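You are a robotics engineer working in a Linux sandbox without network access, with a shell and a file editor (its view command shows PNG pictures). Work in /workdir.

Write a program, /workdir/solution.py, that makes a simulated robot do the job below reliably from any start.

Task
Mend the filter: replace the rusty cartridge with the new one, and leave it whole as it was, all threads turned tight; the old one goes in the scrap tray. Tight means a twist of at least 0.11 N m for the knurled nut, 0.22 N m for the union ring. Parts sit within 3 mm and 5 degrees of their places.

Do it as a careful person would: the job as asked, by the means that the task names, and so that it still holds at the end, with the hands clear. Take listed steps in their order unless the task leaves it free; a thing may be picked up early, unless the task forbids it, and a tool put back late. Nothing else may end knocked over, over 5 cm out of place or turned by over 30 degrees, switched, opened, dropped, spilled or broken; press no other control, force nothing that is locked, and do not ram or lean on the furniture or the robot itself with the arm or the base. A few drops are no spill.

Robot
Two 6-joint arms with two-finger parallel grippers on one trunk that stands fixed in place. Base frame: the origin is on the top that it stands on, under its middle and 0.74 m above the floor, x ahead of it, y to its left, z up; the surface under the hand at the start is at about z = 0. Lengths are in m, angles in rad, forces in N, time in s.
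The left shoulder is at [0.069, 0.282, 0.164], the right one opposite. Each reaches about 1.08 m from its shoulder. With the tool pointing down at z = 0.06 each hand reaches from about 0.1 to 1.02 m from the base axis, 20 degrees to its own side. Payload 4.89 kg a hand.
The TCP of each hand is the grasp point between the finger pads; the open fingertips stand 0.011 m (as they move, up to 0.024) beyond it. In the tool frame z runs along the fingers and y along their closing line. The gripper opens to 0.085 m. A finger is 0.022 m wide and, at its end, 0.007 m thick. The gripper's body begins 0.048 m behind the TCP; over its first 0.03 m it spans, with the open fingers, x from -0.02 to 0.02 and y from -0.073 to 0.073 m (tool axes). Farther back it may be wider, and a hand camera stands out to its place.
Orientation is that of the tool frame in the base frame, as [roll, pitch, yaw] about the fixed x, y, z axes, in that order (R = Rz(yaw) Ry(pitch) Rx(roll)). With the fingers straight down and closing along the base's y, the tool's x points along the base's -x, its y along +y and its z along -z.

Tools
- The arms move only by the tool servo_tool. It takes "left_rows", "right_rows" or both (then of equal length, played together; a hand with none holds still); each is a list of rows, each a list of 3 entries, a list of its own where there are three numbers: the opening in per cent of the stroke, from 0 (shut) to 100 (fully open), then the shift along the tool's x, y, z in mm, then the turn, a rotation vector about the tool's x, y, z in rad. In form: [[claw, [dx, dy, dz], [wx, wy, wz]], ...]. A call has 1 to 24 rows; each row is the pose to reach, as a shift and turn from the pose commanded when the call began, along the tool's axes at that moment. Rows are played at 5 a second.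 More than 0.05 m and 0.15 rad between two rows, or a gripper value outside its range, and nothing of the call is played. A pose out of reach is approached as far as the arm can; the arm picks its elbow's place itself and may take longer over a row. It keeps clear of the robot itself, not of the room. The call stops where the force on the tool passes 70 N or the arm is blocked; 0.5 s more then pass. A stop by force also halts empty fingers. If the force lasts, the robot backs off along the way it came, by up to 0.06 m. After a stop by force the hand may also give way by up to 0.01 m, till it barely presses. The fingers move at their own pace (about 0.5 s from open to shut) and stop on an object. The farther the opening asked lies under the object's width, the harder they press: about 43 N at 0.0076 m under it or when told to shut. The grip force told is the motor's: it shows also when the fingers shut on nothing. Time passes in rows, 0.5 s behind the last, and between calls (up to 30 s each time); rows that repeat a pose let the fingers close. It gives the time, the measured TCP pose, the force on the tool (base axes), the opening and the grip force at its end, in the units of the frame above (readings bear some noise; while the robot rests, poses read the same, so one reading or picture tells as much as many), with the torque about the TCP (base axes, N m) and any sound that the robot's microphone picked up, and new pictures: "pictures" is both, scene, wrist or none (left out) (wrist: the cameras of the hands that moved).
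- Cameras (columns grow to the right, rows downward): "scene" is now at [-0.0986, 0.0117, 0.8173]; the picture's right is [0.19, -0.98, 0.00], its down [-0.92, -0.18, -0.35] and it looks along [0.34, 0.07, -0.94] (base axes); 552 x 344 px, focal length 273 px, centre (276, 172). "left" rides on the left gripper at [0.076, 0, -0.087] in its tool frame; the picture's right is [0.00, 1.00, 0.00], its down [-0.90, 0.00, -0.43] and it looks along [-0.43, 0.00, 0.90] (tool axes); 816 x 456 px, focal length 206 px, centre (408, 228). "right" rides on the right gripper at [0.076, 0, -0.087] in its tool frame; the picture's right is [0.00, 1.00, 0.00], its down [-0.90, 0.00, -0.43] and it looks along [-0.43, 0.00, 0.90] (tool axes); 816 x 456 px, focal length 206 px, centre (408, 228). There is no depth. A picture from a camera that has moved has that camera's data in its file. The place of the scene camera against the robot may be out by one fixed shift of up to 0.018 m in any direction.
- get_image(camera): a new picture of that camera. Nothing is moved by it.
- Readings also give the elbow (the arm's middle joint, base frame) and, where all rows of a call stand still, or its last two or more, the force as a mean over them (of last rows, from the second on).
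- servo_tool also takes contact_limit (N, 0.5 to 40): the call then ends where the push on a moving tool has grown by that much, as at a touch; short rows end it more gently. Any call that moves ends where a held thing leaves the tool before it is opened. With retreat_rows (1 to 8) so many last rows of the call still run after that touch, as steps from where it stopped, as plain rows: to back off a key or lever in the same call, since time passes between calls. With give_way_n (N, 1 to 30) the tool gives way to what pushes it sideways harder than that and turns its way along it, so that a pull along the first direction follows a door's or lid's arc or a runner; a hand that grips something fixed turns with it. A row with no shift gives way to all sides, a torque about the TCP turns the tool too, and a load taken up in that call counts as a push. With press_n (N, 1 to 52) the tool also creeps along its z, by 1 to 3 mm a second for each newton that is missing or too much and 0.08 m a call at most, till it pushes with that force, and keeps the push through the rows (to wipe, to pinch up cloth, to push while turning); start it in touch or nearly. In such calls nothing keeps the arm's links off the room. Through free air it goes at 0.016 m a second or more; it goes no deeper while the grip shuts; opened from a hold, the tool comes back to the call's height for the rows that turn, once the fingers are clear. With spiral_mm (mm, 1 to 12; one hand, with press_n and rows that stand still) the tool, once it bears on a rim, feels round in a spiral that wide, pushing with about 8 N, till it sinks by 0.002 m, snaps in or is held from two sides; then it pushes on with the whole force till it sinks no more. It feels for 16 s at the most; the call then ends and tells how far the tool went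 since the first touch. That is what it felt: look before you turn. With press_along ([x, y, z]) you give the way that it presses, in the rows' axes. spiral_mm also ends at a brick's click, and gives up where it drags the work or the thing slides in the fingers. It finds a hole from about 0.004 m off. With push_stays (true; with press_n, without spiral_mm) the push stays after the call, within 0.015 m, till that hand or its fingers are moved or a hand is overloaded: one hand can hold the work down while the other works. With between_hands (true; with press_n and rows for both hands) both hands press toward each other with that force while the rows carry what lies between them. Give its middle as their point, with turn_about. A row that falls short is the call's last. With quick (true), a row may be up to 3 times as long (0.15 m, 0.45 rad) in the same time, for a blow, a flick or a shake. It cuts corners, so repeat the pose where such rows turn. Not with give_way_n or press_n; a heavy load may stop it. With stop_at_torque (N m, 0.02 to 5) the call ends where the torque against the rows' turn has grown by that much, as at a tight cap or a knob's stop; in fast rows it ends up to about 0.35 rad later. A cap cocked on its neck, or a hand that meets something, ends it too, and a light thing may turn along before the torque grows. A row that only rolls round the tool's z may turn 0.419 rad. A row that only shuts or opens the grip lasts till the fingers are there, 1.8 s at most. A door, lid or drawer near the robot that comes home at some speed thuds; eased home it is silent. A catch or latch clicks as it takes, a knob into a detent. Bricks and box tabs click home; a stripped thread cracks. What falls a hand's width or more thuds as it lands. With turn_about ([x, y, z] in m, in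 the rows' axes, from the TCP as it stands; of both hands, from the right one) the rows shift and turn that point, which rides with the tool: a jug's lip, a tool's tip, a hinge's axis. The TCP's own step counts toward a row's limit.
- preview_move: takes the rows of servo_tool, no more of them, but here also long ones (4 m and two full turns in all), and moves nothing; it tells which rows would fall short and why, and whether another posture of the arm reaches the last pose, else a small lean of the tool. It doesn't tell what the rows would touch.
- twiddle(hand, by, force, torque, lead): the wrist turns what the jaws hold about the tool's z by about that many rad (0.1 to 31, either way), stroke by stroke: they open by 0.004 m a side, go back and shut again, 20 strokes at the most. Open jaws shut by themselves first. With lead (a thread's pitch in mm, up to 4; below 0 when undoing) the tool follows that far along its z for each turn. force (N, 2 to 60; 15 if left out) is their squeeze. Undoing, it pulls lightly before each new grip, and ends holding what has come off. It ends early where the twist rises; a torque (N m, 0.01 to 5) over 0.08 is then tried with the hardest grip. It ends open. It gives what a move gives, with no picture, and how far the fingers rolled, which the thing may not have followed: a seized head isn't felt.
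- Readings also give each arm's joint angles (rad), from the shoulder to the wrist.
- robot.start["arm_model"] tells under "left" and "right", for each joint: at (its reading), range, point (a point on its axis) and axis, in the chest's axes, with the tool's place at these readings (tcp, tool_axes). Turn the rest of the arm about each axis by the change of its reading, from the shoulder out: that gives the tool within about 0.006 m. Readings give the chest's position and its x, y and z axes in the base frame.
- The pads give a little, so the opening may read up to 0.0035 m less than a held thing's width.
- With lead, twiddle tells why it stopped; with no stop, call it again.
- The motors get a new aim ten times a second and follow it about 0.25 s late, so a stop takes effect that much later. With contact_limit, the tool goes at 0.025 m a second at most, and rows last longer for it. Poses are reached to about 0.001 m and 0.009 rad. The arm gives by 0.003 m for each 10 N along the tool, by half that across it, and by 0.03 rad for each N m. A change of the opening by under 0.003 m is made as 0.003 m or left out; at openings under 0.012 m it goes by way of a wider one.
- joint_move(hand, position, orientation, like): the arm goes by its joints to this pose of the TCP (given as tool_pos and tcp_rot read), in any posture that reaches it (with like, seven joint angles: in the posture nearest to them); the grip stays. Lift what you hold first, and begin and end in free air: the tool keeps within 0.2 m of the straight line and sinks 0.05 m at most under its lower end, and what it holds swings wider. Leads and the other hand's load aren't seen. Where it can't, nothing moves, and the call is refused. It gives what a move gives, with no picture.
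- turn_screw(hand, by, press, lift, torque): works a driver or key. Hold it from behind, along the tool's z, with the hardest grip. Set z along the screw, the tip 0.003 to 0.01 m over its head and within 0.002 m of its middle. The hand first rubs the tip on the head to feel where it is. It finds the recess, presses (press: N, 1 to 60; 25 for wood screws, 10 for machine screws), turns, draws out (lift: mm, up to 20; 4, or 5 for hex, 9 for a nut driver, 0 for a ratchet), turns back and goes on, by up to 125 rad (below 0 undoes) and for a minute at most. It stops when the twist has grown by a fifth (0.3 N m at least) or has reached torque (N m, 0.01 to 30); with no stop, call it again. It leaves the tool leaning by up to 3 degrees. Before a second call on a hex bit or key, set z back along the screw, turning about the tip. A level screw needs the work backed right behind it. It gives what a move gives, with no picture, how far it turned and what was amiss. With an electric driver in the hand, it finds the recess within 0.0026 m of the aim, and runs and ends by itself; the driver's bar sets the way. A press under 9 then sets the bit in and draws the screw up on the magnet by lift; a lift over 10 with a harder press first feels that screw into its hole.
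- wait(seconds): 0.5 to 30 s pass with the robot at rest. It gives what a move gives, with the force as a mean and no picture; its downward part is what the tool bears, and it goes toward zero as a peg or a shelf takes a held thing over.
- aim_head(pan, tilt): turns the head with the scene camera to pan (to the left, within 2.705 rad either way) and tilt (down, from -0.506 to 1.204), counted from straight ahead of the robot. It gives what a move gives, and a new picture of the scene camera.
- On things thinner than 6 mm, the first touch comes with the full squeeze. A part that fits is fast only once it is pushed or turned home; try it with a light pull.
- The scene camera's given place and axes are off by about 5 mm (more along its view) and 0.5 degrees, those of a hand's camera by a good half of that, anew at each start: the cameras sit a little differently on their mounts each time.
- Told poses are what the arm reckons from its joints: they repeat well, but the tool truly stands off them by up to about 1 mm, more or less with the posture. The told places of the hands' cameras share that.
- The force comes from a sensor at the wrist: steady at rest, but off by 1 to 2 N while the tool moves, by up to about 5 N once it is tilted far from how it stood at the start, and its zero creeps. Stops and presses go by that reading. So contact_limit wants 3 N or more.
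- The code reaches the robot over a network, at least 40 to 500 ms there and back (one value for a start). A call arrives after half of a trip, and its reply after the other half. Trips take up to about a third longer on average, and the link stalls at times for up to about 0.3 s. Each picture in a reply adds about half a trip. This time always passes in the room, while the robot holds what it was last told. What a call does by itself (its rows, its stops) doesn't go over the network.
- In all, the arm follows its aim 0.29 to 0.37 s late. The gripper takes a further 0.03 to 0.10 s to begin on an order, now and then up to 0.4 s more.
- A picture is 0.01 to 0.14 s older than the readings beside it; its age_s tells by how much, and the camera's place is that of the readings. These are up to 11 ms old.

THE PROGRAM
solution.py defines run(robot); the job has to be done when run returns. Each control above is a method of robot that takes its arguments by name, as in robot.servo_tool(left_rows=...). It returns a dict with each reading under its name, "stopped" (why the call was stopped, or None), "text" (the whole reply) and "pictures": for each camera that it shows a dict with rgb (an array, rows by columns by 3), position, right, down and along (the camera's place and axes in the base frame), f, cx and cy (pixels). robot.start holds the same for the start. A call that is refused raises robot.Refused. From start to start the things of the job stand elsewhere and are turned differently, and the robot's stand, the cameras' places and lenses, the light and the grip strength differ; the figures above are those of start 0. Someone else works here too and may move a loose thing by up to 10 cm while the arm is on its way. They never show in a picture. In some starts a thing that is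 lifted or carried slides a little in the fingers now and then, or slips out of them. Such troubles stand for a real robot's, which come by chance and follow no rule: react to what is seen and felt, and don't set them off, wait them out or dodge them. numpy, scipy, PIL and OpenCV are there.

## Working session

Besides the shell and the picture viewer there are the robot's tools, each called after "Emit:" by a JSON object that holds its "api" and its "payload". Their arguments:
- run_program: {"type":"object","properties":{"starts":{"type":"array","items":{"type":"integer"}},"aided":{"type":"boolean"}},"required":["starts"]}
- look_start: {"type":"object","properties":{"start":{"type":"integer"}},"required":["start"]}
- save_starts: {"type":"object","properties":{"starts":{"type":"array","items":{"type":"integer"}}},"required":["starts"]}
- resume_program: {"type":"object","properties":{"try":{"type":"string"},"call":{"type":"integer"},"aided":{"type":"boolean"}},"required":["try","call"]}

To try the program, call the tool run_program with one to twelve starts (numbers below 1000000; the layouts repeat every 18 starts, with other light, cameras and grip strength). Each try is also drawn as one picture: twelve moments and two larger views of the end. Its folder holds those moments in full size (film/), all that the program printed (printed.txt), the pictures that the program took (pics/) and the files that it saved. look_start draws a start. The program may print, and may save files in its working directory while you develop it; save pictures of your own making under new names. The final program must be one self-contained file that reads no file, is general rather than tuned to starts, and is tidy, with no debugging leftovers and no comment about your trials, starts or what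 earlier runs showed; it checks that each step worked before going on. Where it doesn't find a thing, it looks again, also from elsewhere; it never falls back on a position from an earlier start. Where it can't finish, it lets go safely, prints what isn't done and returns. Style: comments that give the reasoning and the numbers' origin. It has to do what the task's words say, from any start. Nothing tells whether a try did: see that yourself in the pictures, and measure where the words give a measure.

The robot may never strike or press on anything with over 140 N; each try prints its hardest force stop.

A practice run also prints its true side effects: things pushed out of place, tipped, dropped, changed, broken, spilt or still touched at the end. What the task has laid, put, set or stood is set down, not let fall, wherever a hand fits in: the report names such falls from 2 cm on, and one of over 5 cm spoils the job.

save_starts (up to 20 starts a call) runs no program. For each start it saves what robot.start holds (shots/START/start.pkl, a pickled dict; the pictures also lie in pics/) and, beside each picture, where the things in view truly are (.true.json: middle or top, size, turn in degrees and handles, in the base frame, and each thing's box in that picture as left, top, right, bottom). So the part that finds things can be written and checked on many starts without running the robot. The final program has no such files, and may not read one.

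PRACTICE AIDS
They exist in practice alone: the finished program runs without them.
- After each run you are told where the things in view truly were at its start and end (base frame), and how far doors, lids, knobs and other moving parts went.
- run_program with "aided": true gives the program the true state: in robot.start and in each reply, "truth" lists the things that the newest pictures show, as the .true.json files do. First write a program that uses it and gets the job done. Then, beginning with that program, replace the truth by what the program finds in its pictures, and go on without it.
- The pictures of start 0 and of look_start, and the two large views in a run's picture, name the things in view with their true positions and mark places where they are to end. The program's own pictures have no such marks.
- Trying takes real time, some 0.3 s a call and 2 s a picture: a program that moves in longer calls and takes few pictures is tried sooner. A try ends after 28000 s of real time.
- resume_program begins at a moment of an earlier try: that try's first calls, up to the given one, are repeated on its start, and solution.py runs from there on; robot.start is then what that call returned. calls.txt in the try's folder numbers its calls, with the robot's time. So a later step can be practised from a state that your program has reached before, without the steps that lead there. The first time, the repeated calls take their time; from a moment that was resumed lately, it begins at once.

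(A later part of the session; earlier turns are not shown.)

```bash
cd /workdir; wc -l dev/p_*.py; cat dev/p_head.py dev/p_motion.py dev/p_room.py
```

```text
   88 dev/p_head.py
  780 dev/p_job.py
   98 dev/p_motion.py
  121 dev/p_room.py
  236 dev/p_see.py
 1323 total
"""Replace the cartridge of the shower filter.

The filter is screwed to the table, so the right hand does all the work and the left arm is only
folded away. The parts come off as the leaflet shows them: union ring, bowl, knurled nut, end disc,
cartridge. They go back in reverse. Everything is located with the right hand's camera, by fitting
the known shapes of the parts to the pictures. Lengths are in m, angles in rad, forces in N.
"""
from collections import namedtuple
from contextlib import suppress
from itertools import product

import cv2
import numpy as np
from scipy.optimize import least_squares
from scipy.spatial.transform import Rotation

UP = np.array([0.0, 0.0, 1.0])
TURN = 2 * np.pi

# The robot, from its arm model. The last joint turns 3.05 rad either way; a little is kept spare.
STROKE = 0.085
RIGHT_BASE, LEFT_BASE = np.array([0.06, -0.42]), np.array([0.06, 0.42])
PARKED = -2.4    # the bearing of the left forearm at which its shoulder points away from the table
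SHOULDER_Z, WRIST_BACK, WRIST_ASIDE, ROLL_RANGE = 0.164, 0.242, 0.1333, 2.85

# The part of the table that is searched, and the sizes of the things on it.
TABLE_MIDDLE, TABLE_REACH = (0.29, 0.02), (0.33, 0.46)
LEAFLET_WIDTH, LEAFLET_DEPTH, LEAFLET_HEIGHT, LEAFLET_LEAN = 0.42, 0.195, 0.265, np.radians(24)
TRAY_HALF, TRAY_RIM, TRAY_FLOOR = (0.065, 0.055), 0.025, 0.004
ROD_TOP = 0.165

# A cylinder as the camera sees it.
Shape = namedtuple('Shape', 'colour radius height')
RING_SHAPE = Shape('blue', 0.0294, 0.018)
# On the filter the nut's side mirrors the blue disc, so there only its top face is used.
NUT_FACE = Shape('warm', 0.0113, 0.0)

# shape: what is looked for, level with the part's foot; width: between the shut fingers;
# seat: height of the foot on the filter; grip: height of the TCP over the foot. The fingertips
# reach 0.024 beyond the TCP, so the nut and the disc are held with the tips 0.002 over their foot.
# The clear bowl is found by the union ring, which rides on its flange and comes off with it.
Part = namedtuple('Part', 'name shape width height seat grip')
BOWL = Part('bowl', RING_SHAPE, 0.044, 0.112, 0.066, 0.094)
NUT = Part('knurled nut', Shape('warm', 0.0113, 0.012), 0.0225, 0.012, 0.155, 0.026)
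DISC = Part('end disc', Shape('blue', 0.017, 0.009), 0.033, 0.009, 0.146, 0.0255)
OLD = Part('rusty cartridge', Shape('warm', 0.015, 0.075), 0.0297, 0.075, 0.071, 0.074)
NEW = OLD._replace(name='new cartridge', shape=OLD.shape._replace(colour='white'))
PARTS = (BOWL, OLD, NEW, DISC, NUT)
RING_Z, RING_HANGS = 0.065, 0.010

# Both threads are right-handed and come free after the same travel.
# point: the point in the tool frame that is kept on the filter's axis, at height z when tight;
# yaws: the range for the hand, counted from the arm's first joint; sweep: the longest stroke;
# pace, slow, nudge: the turn per row when running, near the seat and when tightening;
# twist: what the task asks; firm: what is aimed at, well over that and well under what makes
# the fingers slip (0.3 on the nut, 1 on the ring). The bowl is in the way of a hand from above,
# so the ring is taken from the side, steeply enough for camera and fingers to pass over the ports.
Thread = namedtuple('Thread', 'name width pitch z tilt point yaws sweep pace slow nudge twist firm')
NUT_THREAD = Thread('knurled nut', 0.0225, 0.001, 0.161, 0.0, (0, 0, 0.020), (-ROLL_RANGE, ROLL_RANGE),
                    2 * ROLL_RANGE, 0.41, 0.15, 0.06, 0.11, 0.18)
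RING_THREAD = Thread('union ring', 0.0587, 0.002, 0.067, np.radians(50), (-0.003, 0, 0.010), (-0.5, 1.6),
                     1.25, 0.13, 0.05, 0.04, 0.22, 0.45)
THREADS = {NUT: NUT_THREAD, BOWL: RING_THREAD}
TRAVEL = 0.006

# Openings, counted from a part's width. The fingers press hardest from 0.0076 under it.
WIDE, AJAR, SHUT = 0.022, 0.014, -0.010
# From this far above its grip the hand clears any of the parts.
HOVER = 0.06
# Leaning any farther, the hand's camera would touch the table before the fingers do.
LEAN = np.pi / 4
# Where the hand looks at the table from, as (x, y, yaw), with the fingers above the leaflet's top.
LOOKOUTS = [(0.24, -0.08, 0.0), (0.24, 0.14, 0.0), (0.16, 0.1, np.pi), (0.16, -0.15, np.pi),
            (0.4, -0.2, 0.0), (0.36, 0.0, np.pi / 2), (0.24, 0.22, np.pi / 2), (0.45, 0.2, np.pi)]
LOOKOUT_Z = 0.34


class Setback(Exception):
    """A step went wrong in a way that a fresh look and another attempt may put right."""


class OutOfReach(Setback):
    """The arm came to the end of its reach, or too near the robot's body."""


class Stuck(Exception):
    """The job can't be finished."""

# ---------------------------------------------------------------- moving a hand

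def heading(angle):
    return np.array([np.cos(angle), np.sin(angle), 0.0])


def attitude(yaw, tilt=0.0):
    """Tool axes, fingers down. At yaw 0 the camera is on the -x side and looks toward +x;
    a tilt leans the fingertips the way the camera looks."""
    turn = Rotation.from_euler('z', yaw).as_matrix()
    return turn @ np.diag([-1.0, 1.0, -1.0]) @ Rotation.from_euler('y', -tilt).as_matrix()


def wrap(angle):
    return (angle + np.pi) % TURN - np.pi


Pose = namedtuple('Pose', 'place yaw tilt gap')
SHORT = 'out of reach'


def between(start, end, step=0.04, turn=0.14):
    """Poses on the straight line from start to end, all with the end's opening."""
    angle = np.hypot(end.yaw - start.yaw, end.tilt - start.tilt)
    count = int(np.ceil(max(np.linalg.norm(end.place - start.place) / step, angle / turn, 1) - 1e-9))
    return [Pose(*(a + s * (b - a) for a, b in zip(start[:3], end[:3])), end.gap)
            for s in np.arange(1, count + 1) / count]


class Hand:
    """One arm. Rows count from the commanded pose, which is never told, so it is reckoned here:
    pose is what was asked for, aim and axes are where the command is believed to lie."""

    def __init__(self, robot, name):
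        self.robot, self.name = robot, name
        self.read(robot.start)
        self.pose = Pose(self.pos, 0.0, 0.0, min(self.width, STROKE))
        self.take_bearings(0.0, 0.0)

    def read(self, reply):
        def get(key):
            return reply.get(f'{self.name}_{key}')
        self.pos = np.array(get('tool_pos'))
        self.rot = Rotation.from_euler('xyz', get('tcp_rot')).as_matrix()
        self.force = np.array(get('mean force') or get('contact_force'))
        self.torque = np.array(get('ft_torque'))
        self.width, self.joints = get('grip_width'), get('joint angles')

    def take_bearings(self, yaw, tilt):
        """Start afresh from the readings, given the yaw and the tilt that the hand roughly has."""
        felt = np.arctan2(-self.rot[2, 0], -self.rot[2, 2])
        tilt = tilt if abs(felt - tilt) < 0.06 else felt
        if tilt == 0:
            # With the fingers down, the first and last joints tell the yaw's whole turns.
            yaw = (self.joints[0] - self.joints[6]) * (1 if self.name == 'right' else -1)
        yaw += wrap(np.arctan2(-self.rot[0, 1], self.rot[1, 1]) - yaw)
        self.pose, self.aim, self.axes = Pose(self.pos, yaw, tilt, self.pose.gap), self.pos, self.rot

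    def play(self, poses, loaded=False, **options):
        """Go through the poses; returns why the robot stopped early, or None.
        loaded: the hand is bound to something fixed, so its readings are off the command."""
        for first in range(0, len(poses), 24):
            part = poses[first:first + 24]
            # Pure rolls may be longer than other turns, and may add up to more than half a turn.
            rolls = all(p.tilt == 0 for p in [self.pose] + part) and abs(part[-1].yaw - self.pose.yaw) > 0.1
            turns = [np.array([0, 0, self.pose.yaw - p.yaw]) if rolls
                     else Rotation.from_matrix(self.axes.T @ attitude(p.yaw, p.tilt)).as_rotvec() for p in part]
            rows = [[float(np.clip(100 * p.gap / STROKE, 0, 100)), (1000 * (p.place - self.aim) @ self.axes).tolist(),
                     turn.tolist()] for p, turn in zip(part, turns)]
            try:
                reply = self.robot.servo_tool(**{f'{self.name}_rows': rows}, **options)
            except self.robot.Refused as refusal:
                self.take_bearings(self.pose.yaw, self.pose.tilt)
                raise Setback(f'a move was refused ({refusal})')
            self.read(reply)
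            self.pose, self.aim = part[-1], part[-1].place
            self.axes = self.axes @ Rotation.from_rotvec(turns[-1]).as_matrix()
            shift, turn = self.pos - self.aim, Rotation.from_matrix(self.axes.T @ self.rot).as_rotvec()
            # In free air the readings scatter round the command by up to 1 mm and 0.009 rad.
            shifted, turned = np.linalg.norm(shift) > 0.002, np.linalg.norm(turn) > 0.012
            short = not loaded and (np.linalg.norm(shift) > 0.008 or np.linalg.norm(turn) > 0.06)
            if reply['stopped'] or short or 'press_n' in options:
                # The command now lies about where the tool has got to.
                self.pose, self.aim = self.pose._replace(place=self.pos), self.pos
                if turned:
                    self.take_bearings(part[len(part) // 2].yaw, part[-1].tilt)
                return reply['stopped'] or (SHORT if short else None)
            if not loaded:
                # Part of a small difference is believed, and all of one that is more than scatter.
                self.aim = self.aim + shift * (1.0 if shifted else 0.5)
                self.axes = self.axes @ Rotation.from_rotvec(turn * (1.0 if turned else 0.3)).as_matrix()
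        return None

    def twist(self, axis):
        """The torque on the hand about a vertical axis, against a clockwise turn."""
        return self.torque[2] + np.cross(self.pos - axis, self.force)[2]


# ---------------------------------------------------------------- room for the arm
# A solid is a function that gives the distance of points from it, negative inside.

def outside(*gaps):
    """Distance from a convex solid, given how far a point lies beyond each of its faces."""
    gaps = np.array(gaps)
    return np.linalg.norm(np.maximum(gaps, 0), axis=0) + np.minimum(gaps.max(axis=0), 0)


def post(xy, radius, top):
    return lambda p: outside(np.hypot(p[:, 0] - xy[0], p[:, 1] - xy[1]) - radius, p[:, 2] - top)


def block(xy, yaw, half, top, hollow=False):
    def distance(p):
        d = p - [xy[0], xy[1], 0]
        sides = np.abs(d @ heading(yaw)) - half[0], np.abs(d @ heading(yaw + np.pi / 2)) - half[1]
        if hollow:
            sides = (np.abs(np.maximum(*sides) + 0.002) - 0.002,)
        return outside(*sides, p[:, 2] - top)
    return distance


def bar(a, b, radius):
    """A cylinder with flat ends from a to b."""
    length = np.linalg.norm(b - a)
    way = (b - a) / length

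    def distance(p):
        along = (p - a) @ way
        return outside(np.linalg.norm(p - a - along[:, None] * way, axis=1) - radius, -along, along - length)
    return distance


def from_line(point, a, b):
    """The distance of a point from the line between a and b."""
    return np.linalg.norm(point - a - np.clip((point - a) @ (b - a) / ((b - a) @ (b - a)), 0, 1) * (b - a))


def easel(x, y, facing):
    """The leaflet: a board that leans back from its foot edge, and its prop."""
    def distance(p):
        d = p - [x, y, 0]
        behind = -d @ heading(facing)
        return outside(np.abs(d @ heading(facing + np.pi / 2)) - LEAFLET_WIDTH / 2,
                       p[:, 2] * np.sin(LEAFLET_LEAN) - behind * np.cos(LEAFLET_LEAN),
                       behind - LEAFLET_DEPTH, p[:, 2] - LEAFLET_HEIGHT)
    return distance


def shoulder(base, inward):
    """Pedestal, shoulder housing and upper arm of an arm whose shoulder points along inward."""
    hub = np.array([*base, SHOULDER_Z])
    arm = hub + 0.138 * heading(inward)
    return [post(base, 0.078, 0.23), bar(hub, hub + 0.205 * heading(inward), 0.062), bar(arm, arm + 0.45 * UP, 0.056)]


# The trunk, triangulated from the hand camera: foot, bracket and camera mast.
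TRUNK = [post((0, 0), 0.062, 0.04), block((-0.04, 0), 0, (0.12, 0.028), 0.107),
         bar(np.array([0.0, 0, 0.1]), np.array([-0.135, 0, 0.8]), 0.022)]
# The robot keeps its hand 0.035 off the other arm's pedestal.
LEFT_ARM = shoulder(LEFT_BASE, PARKED - np.pi / 2) + [post(LEFT_BASE, 0.113, 0.265)]


def tip_length(gap):
    """How far the fingertips reach beyond the TCP (felt on the table at five openings)."""
    return float(np.interp(gap, [0.0, 0.023, 0.038, 0.06, 0.085], [0.0243, 0.0241, 0.0228, 0.0191, 0.011]))


def overlap(part):
    """How far down a held part the fingers reach, which is how far it can slide and stay held."""
    return part.height - part.grip + tip_length(part.width)


def gripper_balls(gap):
    """The gripper as balls (x, y, z, radius) in the tool frame."""
    tip = tip_length(gap)
    balls = [(0, 0, -0.068, 0.022)] + [(0, 0, z, 0.04) for z in (-0.105, -0.135, -0.17, -0.205)]
    for s in (-1, 1):
        balls += [(x, s * (gap / 2 + 0.004), tip - 0.005, 0.006) for x in (-0.006, 0.006)]
        balls += [(0, s * (gap / 2 + 0.007), tip - 0.022, 0.013), (0, s * (gap / 2 + 0.012), tip - 0.045, 0.018),
                  (0, s * (0.04 + 0.15 * gap), -0.062, 0.022), (0, s * 0.04, -0.09, 0.022)]
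    return balls


def swivel(place, axes=attitude(0.0)):
    """The right arm's first joint for a tool pose, and the middle of its wrist."""
    wrist = place - WRIST_BACK * axes[:, 2]
    d = wrist[:2] - RIGHT_BASE
    return np.arctan2(d[1], d[0]) - np.arcsin(min(1.0, WRIST_ASIDE / np.hypot(*d))), wrist


def clearance(solids, poses, load=()):
    """For each pose, the least distance of the right hand, its wrist and the balls of its load
    from the solids, from the arm's own shoulder and from the ends of its joints' ranges."""
    points, radii, own = [], [], []
    hub = np.array([*RIGHT_BASE, SHOULDER_Z])
    for place, yaw, tilt, gap in poses:
        axes = attitude(yaw, tilt)
        balls = np.array([(0.076, 0, -0.087, 0.02), (0.05, 0, -0.10, 0.02), *gripper_balls(gap), *load])
        hand = place + balls[:, :3] @ axes.T
        first, wrist = swivel(place, axes)
        inward = heading(first + np.pi / 2)
        back = np.cross(inward, axes[:, 2])
        back /= np.linalg.norm(back)
        links = [wrist + s * back for s in (-0.02, 0.04, 0.1)]
        links += [wrist + 0.1 * back - s * inward for s in (-0.02, 0.05, 0.1, 0.14)]
        # As preview_move tells: the arm stretches to 0.81, and it keeps its wrist 0.205 from its
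        # pedestal's axis, its gripper 0.156 and its camera 0.108 from its shoulder's.
        shoulder_end = hub + WRIST_ASIDE * inward
        own.append(min(0.81 - np.linalg.norm(links[2] - shoulder_end), from_line(links[2], hub * [1, 1, 0], hub) - 0.205,
                       from_line(place - 0.05 * axes[:, 2], hub, shoulder_end) - 0.156,
                       from_line(hand[0], hub, shoulder_end) - 0.108,
                       np.hypot(*(wrist[:2] - RIGHT_BASE)) - WRIST_ASIDE - 0.04,
                       1.0 if abs(first - yaw) < ROLL_RANGE + 0.1 else -1.0))
        points.append(np.vstack([hand, links]))
        radii.append(np.r_[balls[:, 3], [0.045] * len(links)])
    points, radii = np.vstack(points), np.array(radii)
    return np.min([own] + [(solid(points).reshape(radii.shape) - radii).min(axis=1) for solid in solids], axis=0)
```

```bash
cd /workdir; sed -n 1,330p dev/p_job.py
```

```text
# ---------------------------------------------------------------- the job

class Bench:
    """What is known of the things on the table, and the ways to look at them and get round them."""

    def __init__(self, robot):
        self.robot, self.camera = robot, Camera()
        self.hand, self.left = Hand(robot, 'right'), Hand(robot, 'left')
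        self.leaflet = []
        self.axis = self.ports = self.tray = self.bare = None
        self.seated = [OLD, DISC, NUT, BOWL]
        self.places = {}    # parts on the table: the middle of the foot, and the way to the top
        self.held, self.load = None, []    # the part in the hand, and it as balls in the tool frame

    # -- room

    def fixtures(self, but=None, stack=True):
        """What the hand must not touch at all."""
        solids = TRUNK + LEFT_ARM + self.leaflet
        if self.tray is not None:
            solids.append(block(self.tray, self.tray[2], TRAY_HALF, TRAY_RIM, hollow=True))
        if self.axis is not None and stack:
            solids += [block(self.axis, self.ports, (0.058, 0.037), 0.008), post(self.axis, 0.027, 0.072),
                       block(self.axis, self.ports, (0.058, 0.015), 0.048), post(self.axis, 0.003, ROD_TOP)]
            solids += [post(self.axis, part.width / 2 + 0.001, part.seat + part.height)
                       for part in self.seated if part is not but]
        return solids

    def solids(self, but=None, stack=True):
        return self.fixtures(but, stack) + [bar(foot, foot + part.height * way, part.shape.radius)
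                                            for part, (foot, way) in self.places.items() if part is not but]

    def middle(self, part):
        foot, way = self.places[part]
        return foot + way * part.shape.height / 2

    def in_tray(self, place, margin=0.0):
        return block(self.tray, self.tray[2], TRAY_HALF, 1.0)(place[None])[0] < -margin

    def floor(self, place):
        if self.tray is not None and self.in_tray(place):
            return TRAY_FLOOR
        return 0.008 if block(self.axis, self.ports, (0.058, 0.037), 1.0)(place[None])[0] < 0 else 0.0

    def best_yaw(self, part, foot):
        """The yaw at which the open hand has most room at a standing part, and a good view of it."""
        place, solids = foot + part.grip * UP, self.solids(but=part)
        yaws = swivel(place)[0] + np.linspace(-ROLL_RANGE, ROLL_RANGE, 31)
        room = np.min([clearance(solids, [Pose(place + rise * UP, yaw, 0.0, part.width + WIDE) for yaw in yaws])
                       for rise in (0, HOVER / 2, HOVER)], axis=0)
        lines = [np.linspace(foot + 0.02 * UP, place + attitude(yaw) @ [0.076, 0, -0.087], 8) for yaw in yaws]
        sight = np.array([min(solid(line).min() for solid in solids) for line in lines])
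        best = np.argmax(np.minimum(room, 0.025) + 0.2 * np.minimum(sight, 0.02) - 0.002 * np.abs(yaws - np.pi / 2))
        return yaws[best], room[best]

    def free_spot(self, part):
        """A place to set a part aside: bare table with room round it, and near the filter."""
        # Within 0.7 of its pedestal the arm reaches at any height that it needs.
        spots = self.bare[np.linalg.norm(self.bare[:, :2] - RIGHT_BASE, axis=1) < 0.7]
        solids = self.solids() + [block(self.tray, self.tray[2], TRAY_HALF, TRAY_RIM)]
        # The right shoulder swings low over the table, out to 0.22 from its pedestal.
        solids.append(post(RIGHT_BASE, 0.22, 1.0))
        room = np.min([solid(spots + 0.004 * UP) for solid in solids], axis=0) - part.shape.radius
        merit = np.minimum(room, 0.08) - 0.15 * np.linalg.norm(spots - self.axis, axis=1)
        for index in np.argsort(-merit):
            if room[index] > 0.02 and self.best_yaw(part, spots[index])[1] > 0.015:
                return spots[index]
        raise Stuck(f'there is no room to set the {part.name} down')

    # -- moving

    def go(self, poses, **options):
        """Play poses; returns whether a touch or a twist ended them. Any other stop is a setback."""
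        stopped = self.hand.play(poses, **options)
        if self.held and self.hand.width < self.held.width + SHUT / 2:
            part, self.held, self.load = self.held, None, []
            raise Setback(f'the {part.name} has slipped from the fingers')
        if stopped == SHORT:
            raise OutOfReach('the hand fell short of its goal')
        if stopped and not options.keys() & {'contact_limit', 'stop_at_torque', 'press_n'}:
            raise Setback(f'the arm was stopped ({stopped})')
        return bool(stopped)

    def move(self, place=None, step=0.03, hold=0, **changes):
        """A straight move. Changes are fields of the pose, or else options of servo_tool."""
        start = self.hand.pose
        end = start._replace(place=start.place if place is None else place,
                             **{key: changes.pop(key) for key in Pose._fields if key in changes})
        return self.go(between(start, end, step) + [end] * hold, **changes)

    def rise(self, by, aside=0.0):
        """Go up, as far as the arm reaches."""
        with suppress(OutOfReach):
            self.move(self.hand.pose.place + by * UP + aside)

    def settle(self, place):
        """Every move ends up to a millimetre off, anew each time: repeat till the reading agrees."""
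        for _ in range(5):
            if np.linalg.norm((place - self.hand.pos)[:2]) < 0.0004 and abs(place[2] - self.hand.pos[2]) < 0.001:
                break
            self.move(place)

    def travel(self, place, yaw, gap=None, tilt=0.0, least_z=0.0):
        """Go up, across and down, on the lowest way that is clear."""
        gap = self.hand.pose.gap if gap is None else gap
        start, goal = self.hand.pose._replace(gap=gap), Pose(np.array(place, float), yaw, tilt, gap)
        solids, load = self.solids() + [lambda p: p[:, 2]], self.load
        enough = min(0.02, clearance(solids, [start, goal], load).min() - 0.003)
        ways = []
        for z in np.arange(least_z, 0.47, 0.03):
            corners = [start] + [p._replace(place=p.place + max(0, z - p.place[2]) * UP) for p in (start, goal)] + [goal]
            legs = [(a, b) for a, b in zip(corners, corners[1:]) if np.any(a.place != b.place) or a[1:] != b[1:]]
            room = clearance(solids, [goal] + [p for leg in legs for p in between(*leg, 0.015)], load).min()
            ways.append((min(room, enough), -z, legs))
            if room >= enough:
                break
        # Quick rows cut corners, so each corner is repeated.
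        legs = max(ways, key=lambda way: way[:2])[2]
        self.go([p for a, b in legs for p in between(a, b, 0.04, 0.3) + [b]][:-1] or [goal], quick=True)

    def park_left_arm(self):
        """Stretch the left arm upward and swing it round to the rear, for its shoulder juts out over
        the table. With the hand this near its own axis, it passes the head with 0.04 to spare."""
        start, gap = self.left.pose, self.left.pose.gap
        arc = [Pose(np.array([*LEFT_BASE, 0.7]) + 0.26 * heading(a) + WRIST_ASIDE * heading(a - np.pi / 2), a, 0.0, gap)
               for a in np.linspace(0, PARKED, 21)]
        high = start._replace(place=start.place + max(0, 0.55 - start.place[2]) * UP)
        if self.left.play(between(start, high) + between(high, arc[0]) + arc[1:]):
            raise Stuck('the left arm is blocked')

    # -- looking

    def look(self):
        """Take a picture. Parts that it shows to have been moved are noted at their new places."""
        balls = np.array(gripper_balls(self.hand.width) + self.load)
        middles = self.hand.pos + balls[:, :3] @ self.hand.rot.T

        def gripper(p):
            return (np.linalg.norm(p[:, None] - middles, axis=2) - balls[:, 3]).min(axis=1)
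        view = View(self.robot.get_image(camera='right')['pictures']['right'], self.camera,
                    [gripper] + shoulder(RIGHT_BASE, self.hand.joints[0] + np.pi / 2))
        for part, (foot, way) in list(self.places.items()):
            middle = self.middle(part)
            if (view.sees(middle, self.solids(but=part))
                    and view.match(part.shape, grid(middle, [0.008, 0.008, 0], [0.002] * 3), way).max() < 0.15):
                self.locate(part, view, near=middle, least=0.8)
        return view

    def lookouts(self):
        """Views from one lookout after the other, leaving out those that the arm has no room at."""
        for x, y, yaw in LOOKOUTS:
            pose = Pose(np.array([x, y, LOOKOUT_Z]), yaw, 0.0, self.hand.pose.gap)
            if clearance(self.solids(), [pose], self.load)[0] > 0.02:
                self.travel(pose.place, yaw, least_z=LOOKOUT_Z)
                yield self.look()

    def survey(self):
        """Find the leaflet, the filter, the tray and the new cartridge, and calibrate the camera."""
        views, stack = [], [(RING_SHAPE, 0.0), (NUT_FACE, NUT.seat + NUT.height - RING_Z)]
        for view in self.lookouts():
            views.append(view)
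            if len(views) < 2:
                continue
            # Clean matches score 0.8 for the leaflet, and 0.5 for the ring, which the bowl half hides.
            if not self.leaflet:
                score, pose = seek_leaflet(views[-2:])
                self.leaflet = [easel(*pose)] if score > 0.4 else []
            if self.leaflet and self.axis is None:
                score, ring = seek(views[-2:], stack, RING_Z, UP, self.solids())
                if score > 0.3:
                    self.axis, self.ports = ring * [1, 1, 0], self.see_ports(views, ring)
            if self.axis is not None:
                for seen in views:
                    if self.tray is None:
                        self.see_tray(seen)
                    if NEW not in self.places:
                        self.locate(NEW, seen)
                if self.tray is not None and NEW in self.places:
                    break
        else:
            raise Stuck('the leaflet, the filter, the tray and the new cartridge were not all found')
        spots = grid([*TABLE_MIDDLE, 0], [*TABLE_REACH, 0], [0.02, 0.02, 1])
        around = spots[:, None] + [0.04 * heading(a) for a in np.arange(8) * np.pi / 4]
        self.bare = spots[np.max([view.colour('table', view.project(around)) for view in views], axis=0).min(axis=1) > 0.5]
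        self.centre_on_filter(stack, RING_Z, (0.215, 0.215), 0.012)

    def see_ports(self, views, ring):
        """The bearing of the red port, whose cap is 0.05 from the axis and 0.035 high."""
        angles = np.arange(0, TURN, 0.05)
        caps = ring * [1, 1, 0] + [0.05 * heading(a) + 0.035 * UP for a in angles]
        redness = np.prod([view.colour('red', view.project(caps)) + 0.1 for view in views], axis=0)
        return np.angle((redness - redness.min()) ** 2 @ np.exp(1j * angles))

    def look_round(self, place, heights):
        """Views of a place from up to four sides, by rolling the hand above it."""
        views = []
        for k, yaw in enumerate(swivel(place)[0] + np.array([-0.75, -0.25, 0.25, 0.75]) * np.pi):
            pose = Pose(np.array([*place[:2], heights[k % 2]]), yaw, 0.0, 0.06)
            if clearance(self.solids(stack=False), [pose])[0] > 0.01:
                self.travel(pose.place, yaw, pose.gap)
                views.append(self.look())
        return views

    def centre_on_filter(self, stack, z, heights, reach):
        """The camera's errors turn with the hand and the filter doesn't, which tells them apart."""
        views = self.look_round(self.axis, heights)
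        score, centre = seek(views, stack, z, UP, [], self.axis[:2], (reach, reach)) if len(views) > 1 else (0, None)
        if score < 0.2:
            raise Setback('the filter is not seen well from above')
        self.axis = sharpen(views, stack, centre, UP, calibrate=True) * [1, 1, 0]

    def see_tray(self, view, near=False):
        score, pose = seek_tray([view], self.tray[:2], (0.13, 0.13)) if near else seek_tray([view])
        if score > 0.45:
            self.tray = pose
        return score > 0.45

    def locate(self, part, *views, near=None, least=0.5):
        """Note where a part stands, lies or leans, if it matches well enough; returns how well."""
        shape, solids = part.shape, self.solids(but=part)
        clean = 0.65 if part is BOWL else 1.0

        def best(ways, floor, *area):
            found = []
            for way in ways:
                z = floor + shape.radius * np.hypot(*way[:2]) + shape.height / 2 * way[2]
                score, centre = seek(views, [(shape, 0.0)], z, way, solids, *area)
                # Standing is likeliest and lying comes next; the fewer the views, the more that counts.
                found.append((score / clean - {1: 0, 0: 0.1}.get(way[2], 0.15) / len(views), centre, way))
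            return max(found, key=lambda match: match[0])

        floor, *area = (0.0, TABLE_MIDDLE, TABLE_REACH) if near is None else (self.floor(near), near[:2], (0.13, 0.13))
        score, centre, way = best([UP], floor, *area)
        if score < 0.85:
            score, centre, way = best([UP] + LYING, floor, *area)
        if score > 0.2 and (score < 0.75 or self.floor(centre) != floor):
            score, centre, way = best([UP] + LYING + LEANING, self.floor(centre), centre[:2], (0.04, 0.04))
        if score <= least:
            return 0.0
        # What leans may rest on anything, so its height is fitted too.
        centre = sharpen(views, [(shape, 0.0)], centre, way, np.eye(3)[:3 if 0 < way[2] < 1 < len(views) else 2])
        if part is NUT and part in self.places and way @ self.places[part][1] < -0.9:
            # The two ends look alike, so what was known of them is kept.
            way = -way
        self.places[part] = (centre - way * shape.height / 2, way)
        return score

    def on_filter(self, part, view):
        """Whether a part is seen on the filter, at its seat or up to a thread's travel above it."""
        shape, z = {NUT: (NUT_FACE, NUT.seat + NUT.height), BOWL: (RING_SHAPE, RING_Z)}.get(
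            part, (part.shape, part.seat + part.height / 2))
        centres = grid(self.axis + (z + TRAVEL / 2) * UP, [0.001, 0.001, TRAVEL], [0.001] * 3)
        return view.match(shape, centres, UP).max() > 0.35

    def take_stock(self):
        """Look for all that is loose, from above the filter first and then from the lookouts."""
        self.travel(self.axis + 0.24 * UP, np.pi / 2, 0.06, least_z=0.24)
        view, views = self.look(), self.lookouts()
        # The topmost part may have dropped off the filter, and one in the hand onto it.
        doubted = [part for part in self.seated[-1:] if not self.on_filter(part, view)]
        self.seated += [part for part in PARTS if part not in [*self.seated, *self.places] and self.on_filter(part, view)]
        scores = {part: 0.5 for part in PARTS if part in doubted or part not in self.seated}
        while view:
            for part in [part for part in scores if scores[part] < 0.7]:
                scores[part] = self.locate(part, view, least=scores[part]) or scores[part]
            view = min(scores.values(), default=1) < 0.7 and next(views, None)
        self.seated = [part for part in self.seated if part not in self.places]
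        for part in PARTS:
            if part not in [*self.seated, *self.places]:
                raise Stuck(f'the {part.name} is nowhere to be seen')


class Job(Bench):
    """The handling of the parts and the threads."""

    def __init__(self, robot):
        super().__init__(robot)
        self.undone = {NUT_THREAD.name: 0.0, RING_THREAD.name: 0.0}    # turns from tight
        self.bias = {}      # how far off each part is seen when it stands right under the hand
        self.tried = []     # poses in which the hand has gone for a part that was hard to get at

    # -- parts

    def shut(self, thing):
        self.move(gap=thing.width + SHUT, hold=1, loaded=True)
        # The pads give, so the opening reads less than the width rather than more.
        if not -0.004 < self.hand.width - thing.width < 0.002:
            raise Setback(f'the fingers did not close on the {thing.name}')

    def grip(self, part):
        self.shut(part)
        foot, way = self.places.pop(part, (self.axis + part.seat * UP, UP))
        foot, way, radius = (foot - self.hand.pos) @ self.hand.rot, way @ self.hand.rot, part.shape.radius
        rim = [np.cos(a) * np.cross(way, [0, 1, 0]) + [0, np.sin(a), 0] for a in np.arange(6) * np.pi / 3]
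        levels = np.linspace(0.4 * radius - (RING_HANGS if part is BOWL else 0), part.height, 5)
        self.held, self.load = part, [(*(foot + s * way + 0.7 * radius * out), 0.4 * radius) for s in levels for out in rim]

    def release(self):
        part, self.held, self.load = self.held, None, []
        self.move(gap=part.width + WIDE, hold=1)

    def unmoved(self, part, within):
        """Look at a part again, for someone may have moved it while the hand was on its way."""
        middle, way = self.middle(part), self.places[part][1]
        if not self.locate(part, self.look(), near=middle):
            del self.places[part]
            raise Setback(f'the {part.name} is not where it was')
        return self.places[part][1] @ way > 0.9 and np.linalg.norm(self.middle(part) - middle) < within

    def fetch(self, part):
        """Take a part from the table, upright and in the middle of the fingers."""
        for _ in range(10):
            foot, way = self.places[part]
            yaw, room = self.best_yaw(part, foot)
            if way[2] < 1 or room < 0 or self.failures(Pose(foot + part.grip * UP, yaw, 0.0, None)):
                self.stand_clear(part)
                continue
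            self.travel(foot + (part.grip + HOVER) * UP, yaw, part.width + WIDE)
            if not self.unmoved(part, 0.01):
                continue
            grip = self.hand.pose._replace(place=self.places[part][0] + part.grip * UP)
            touched = self.move(grip.place, step=0.02, contact_limit=5)
            if self.unmoved(part, 0.004):
                if not touched:
                    self.settle(self.places[part][0] + part.grip * UP - self.hand.rot @ self.bias.get(part, np.zeros(3)))
                    return self.grip(part)
                self.tried.append(grip)
            self.rise(HOVER)
        raise Setback(f'the {part.name} could not be taken')
```

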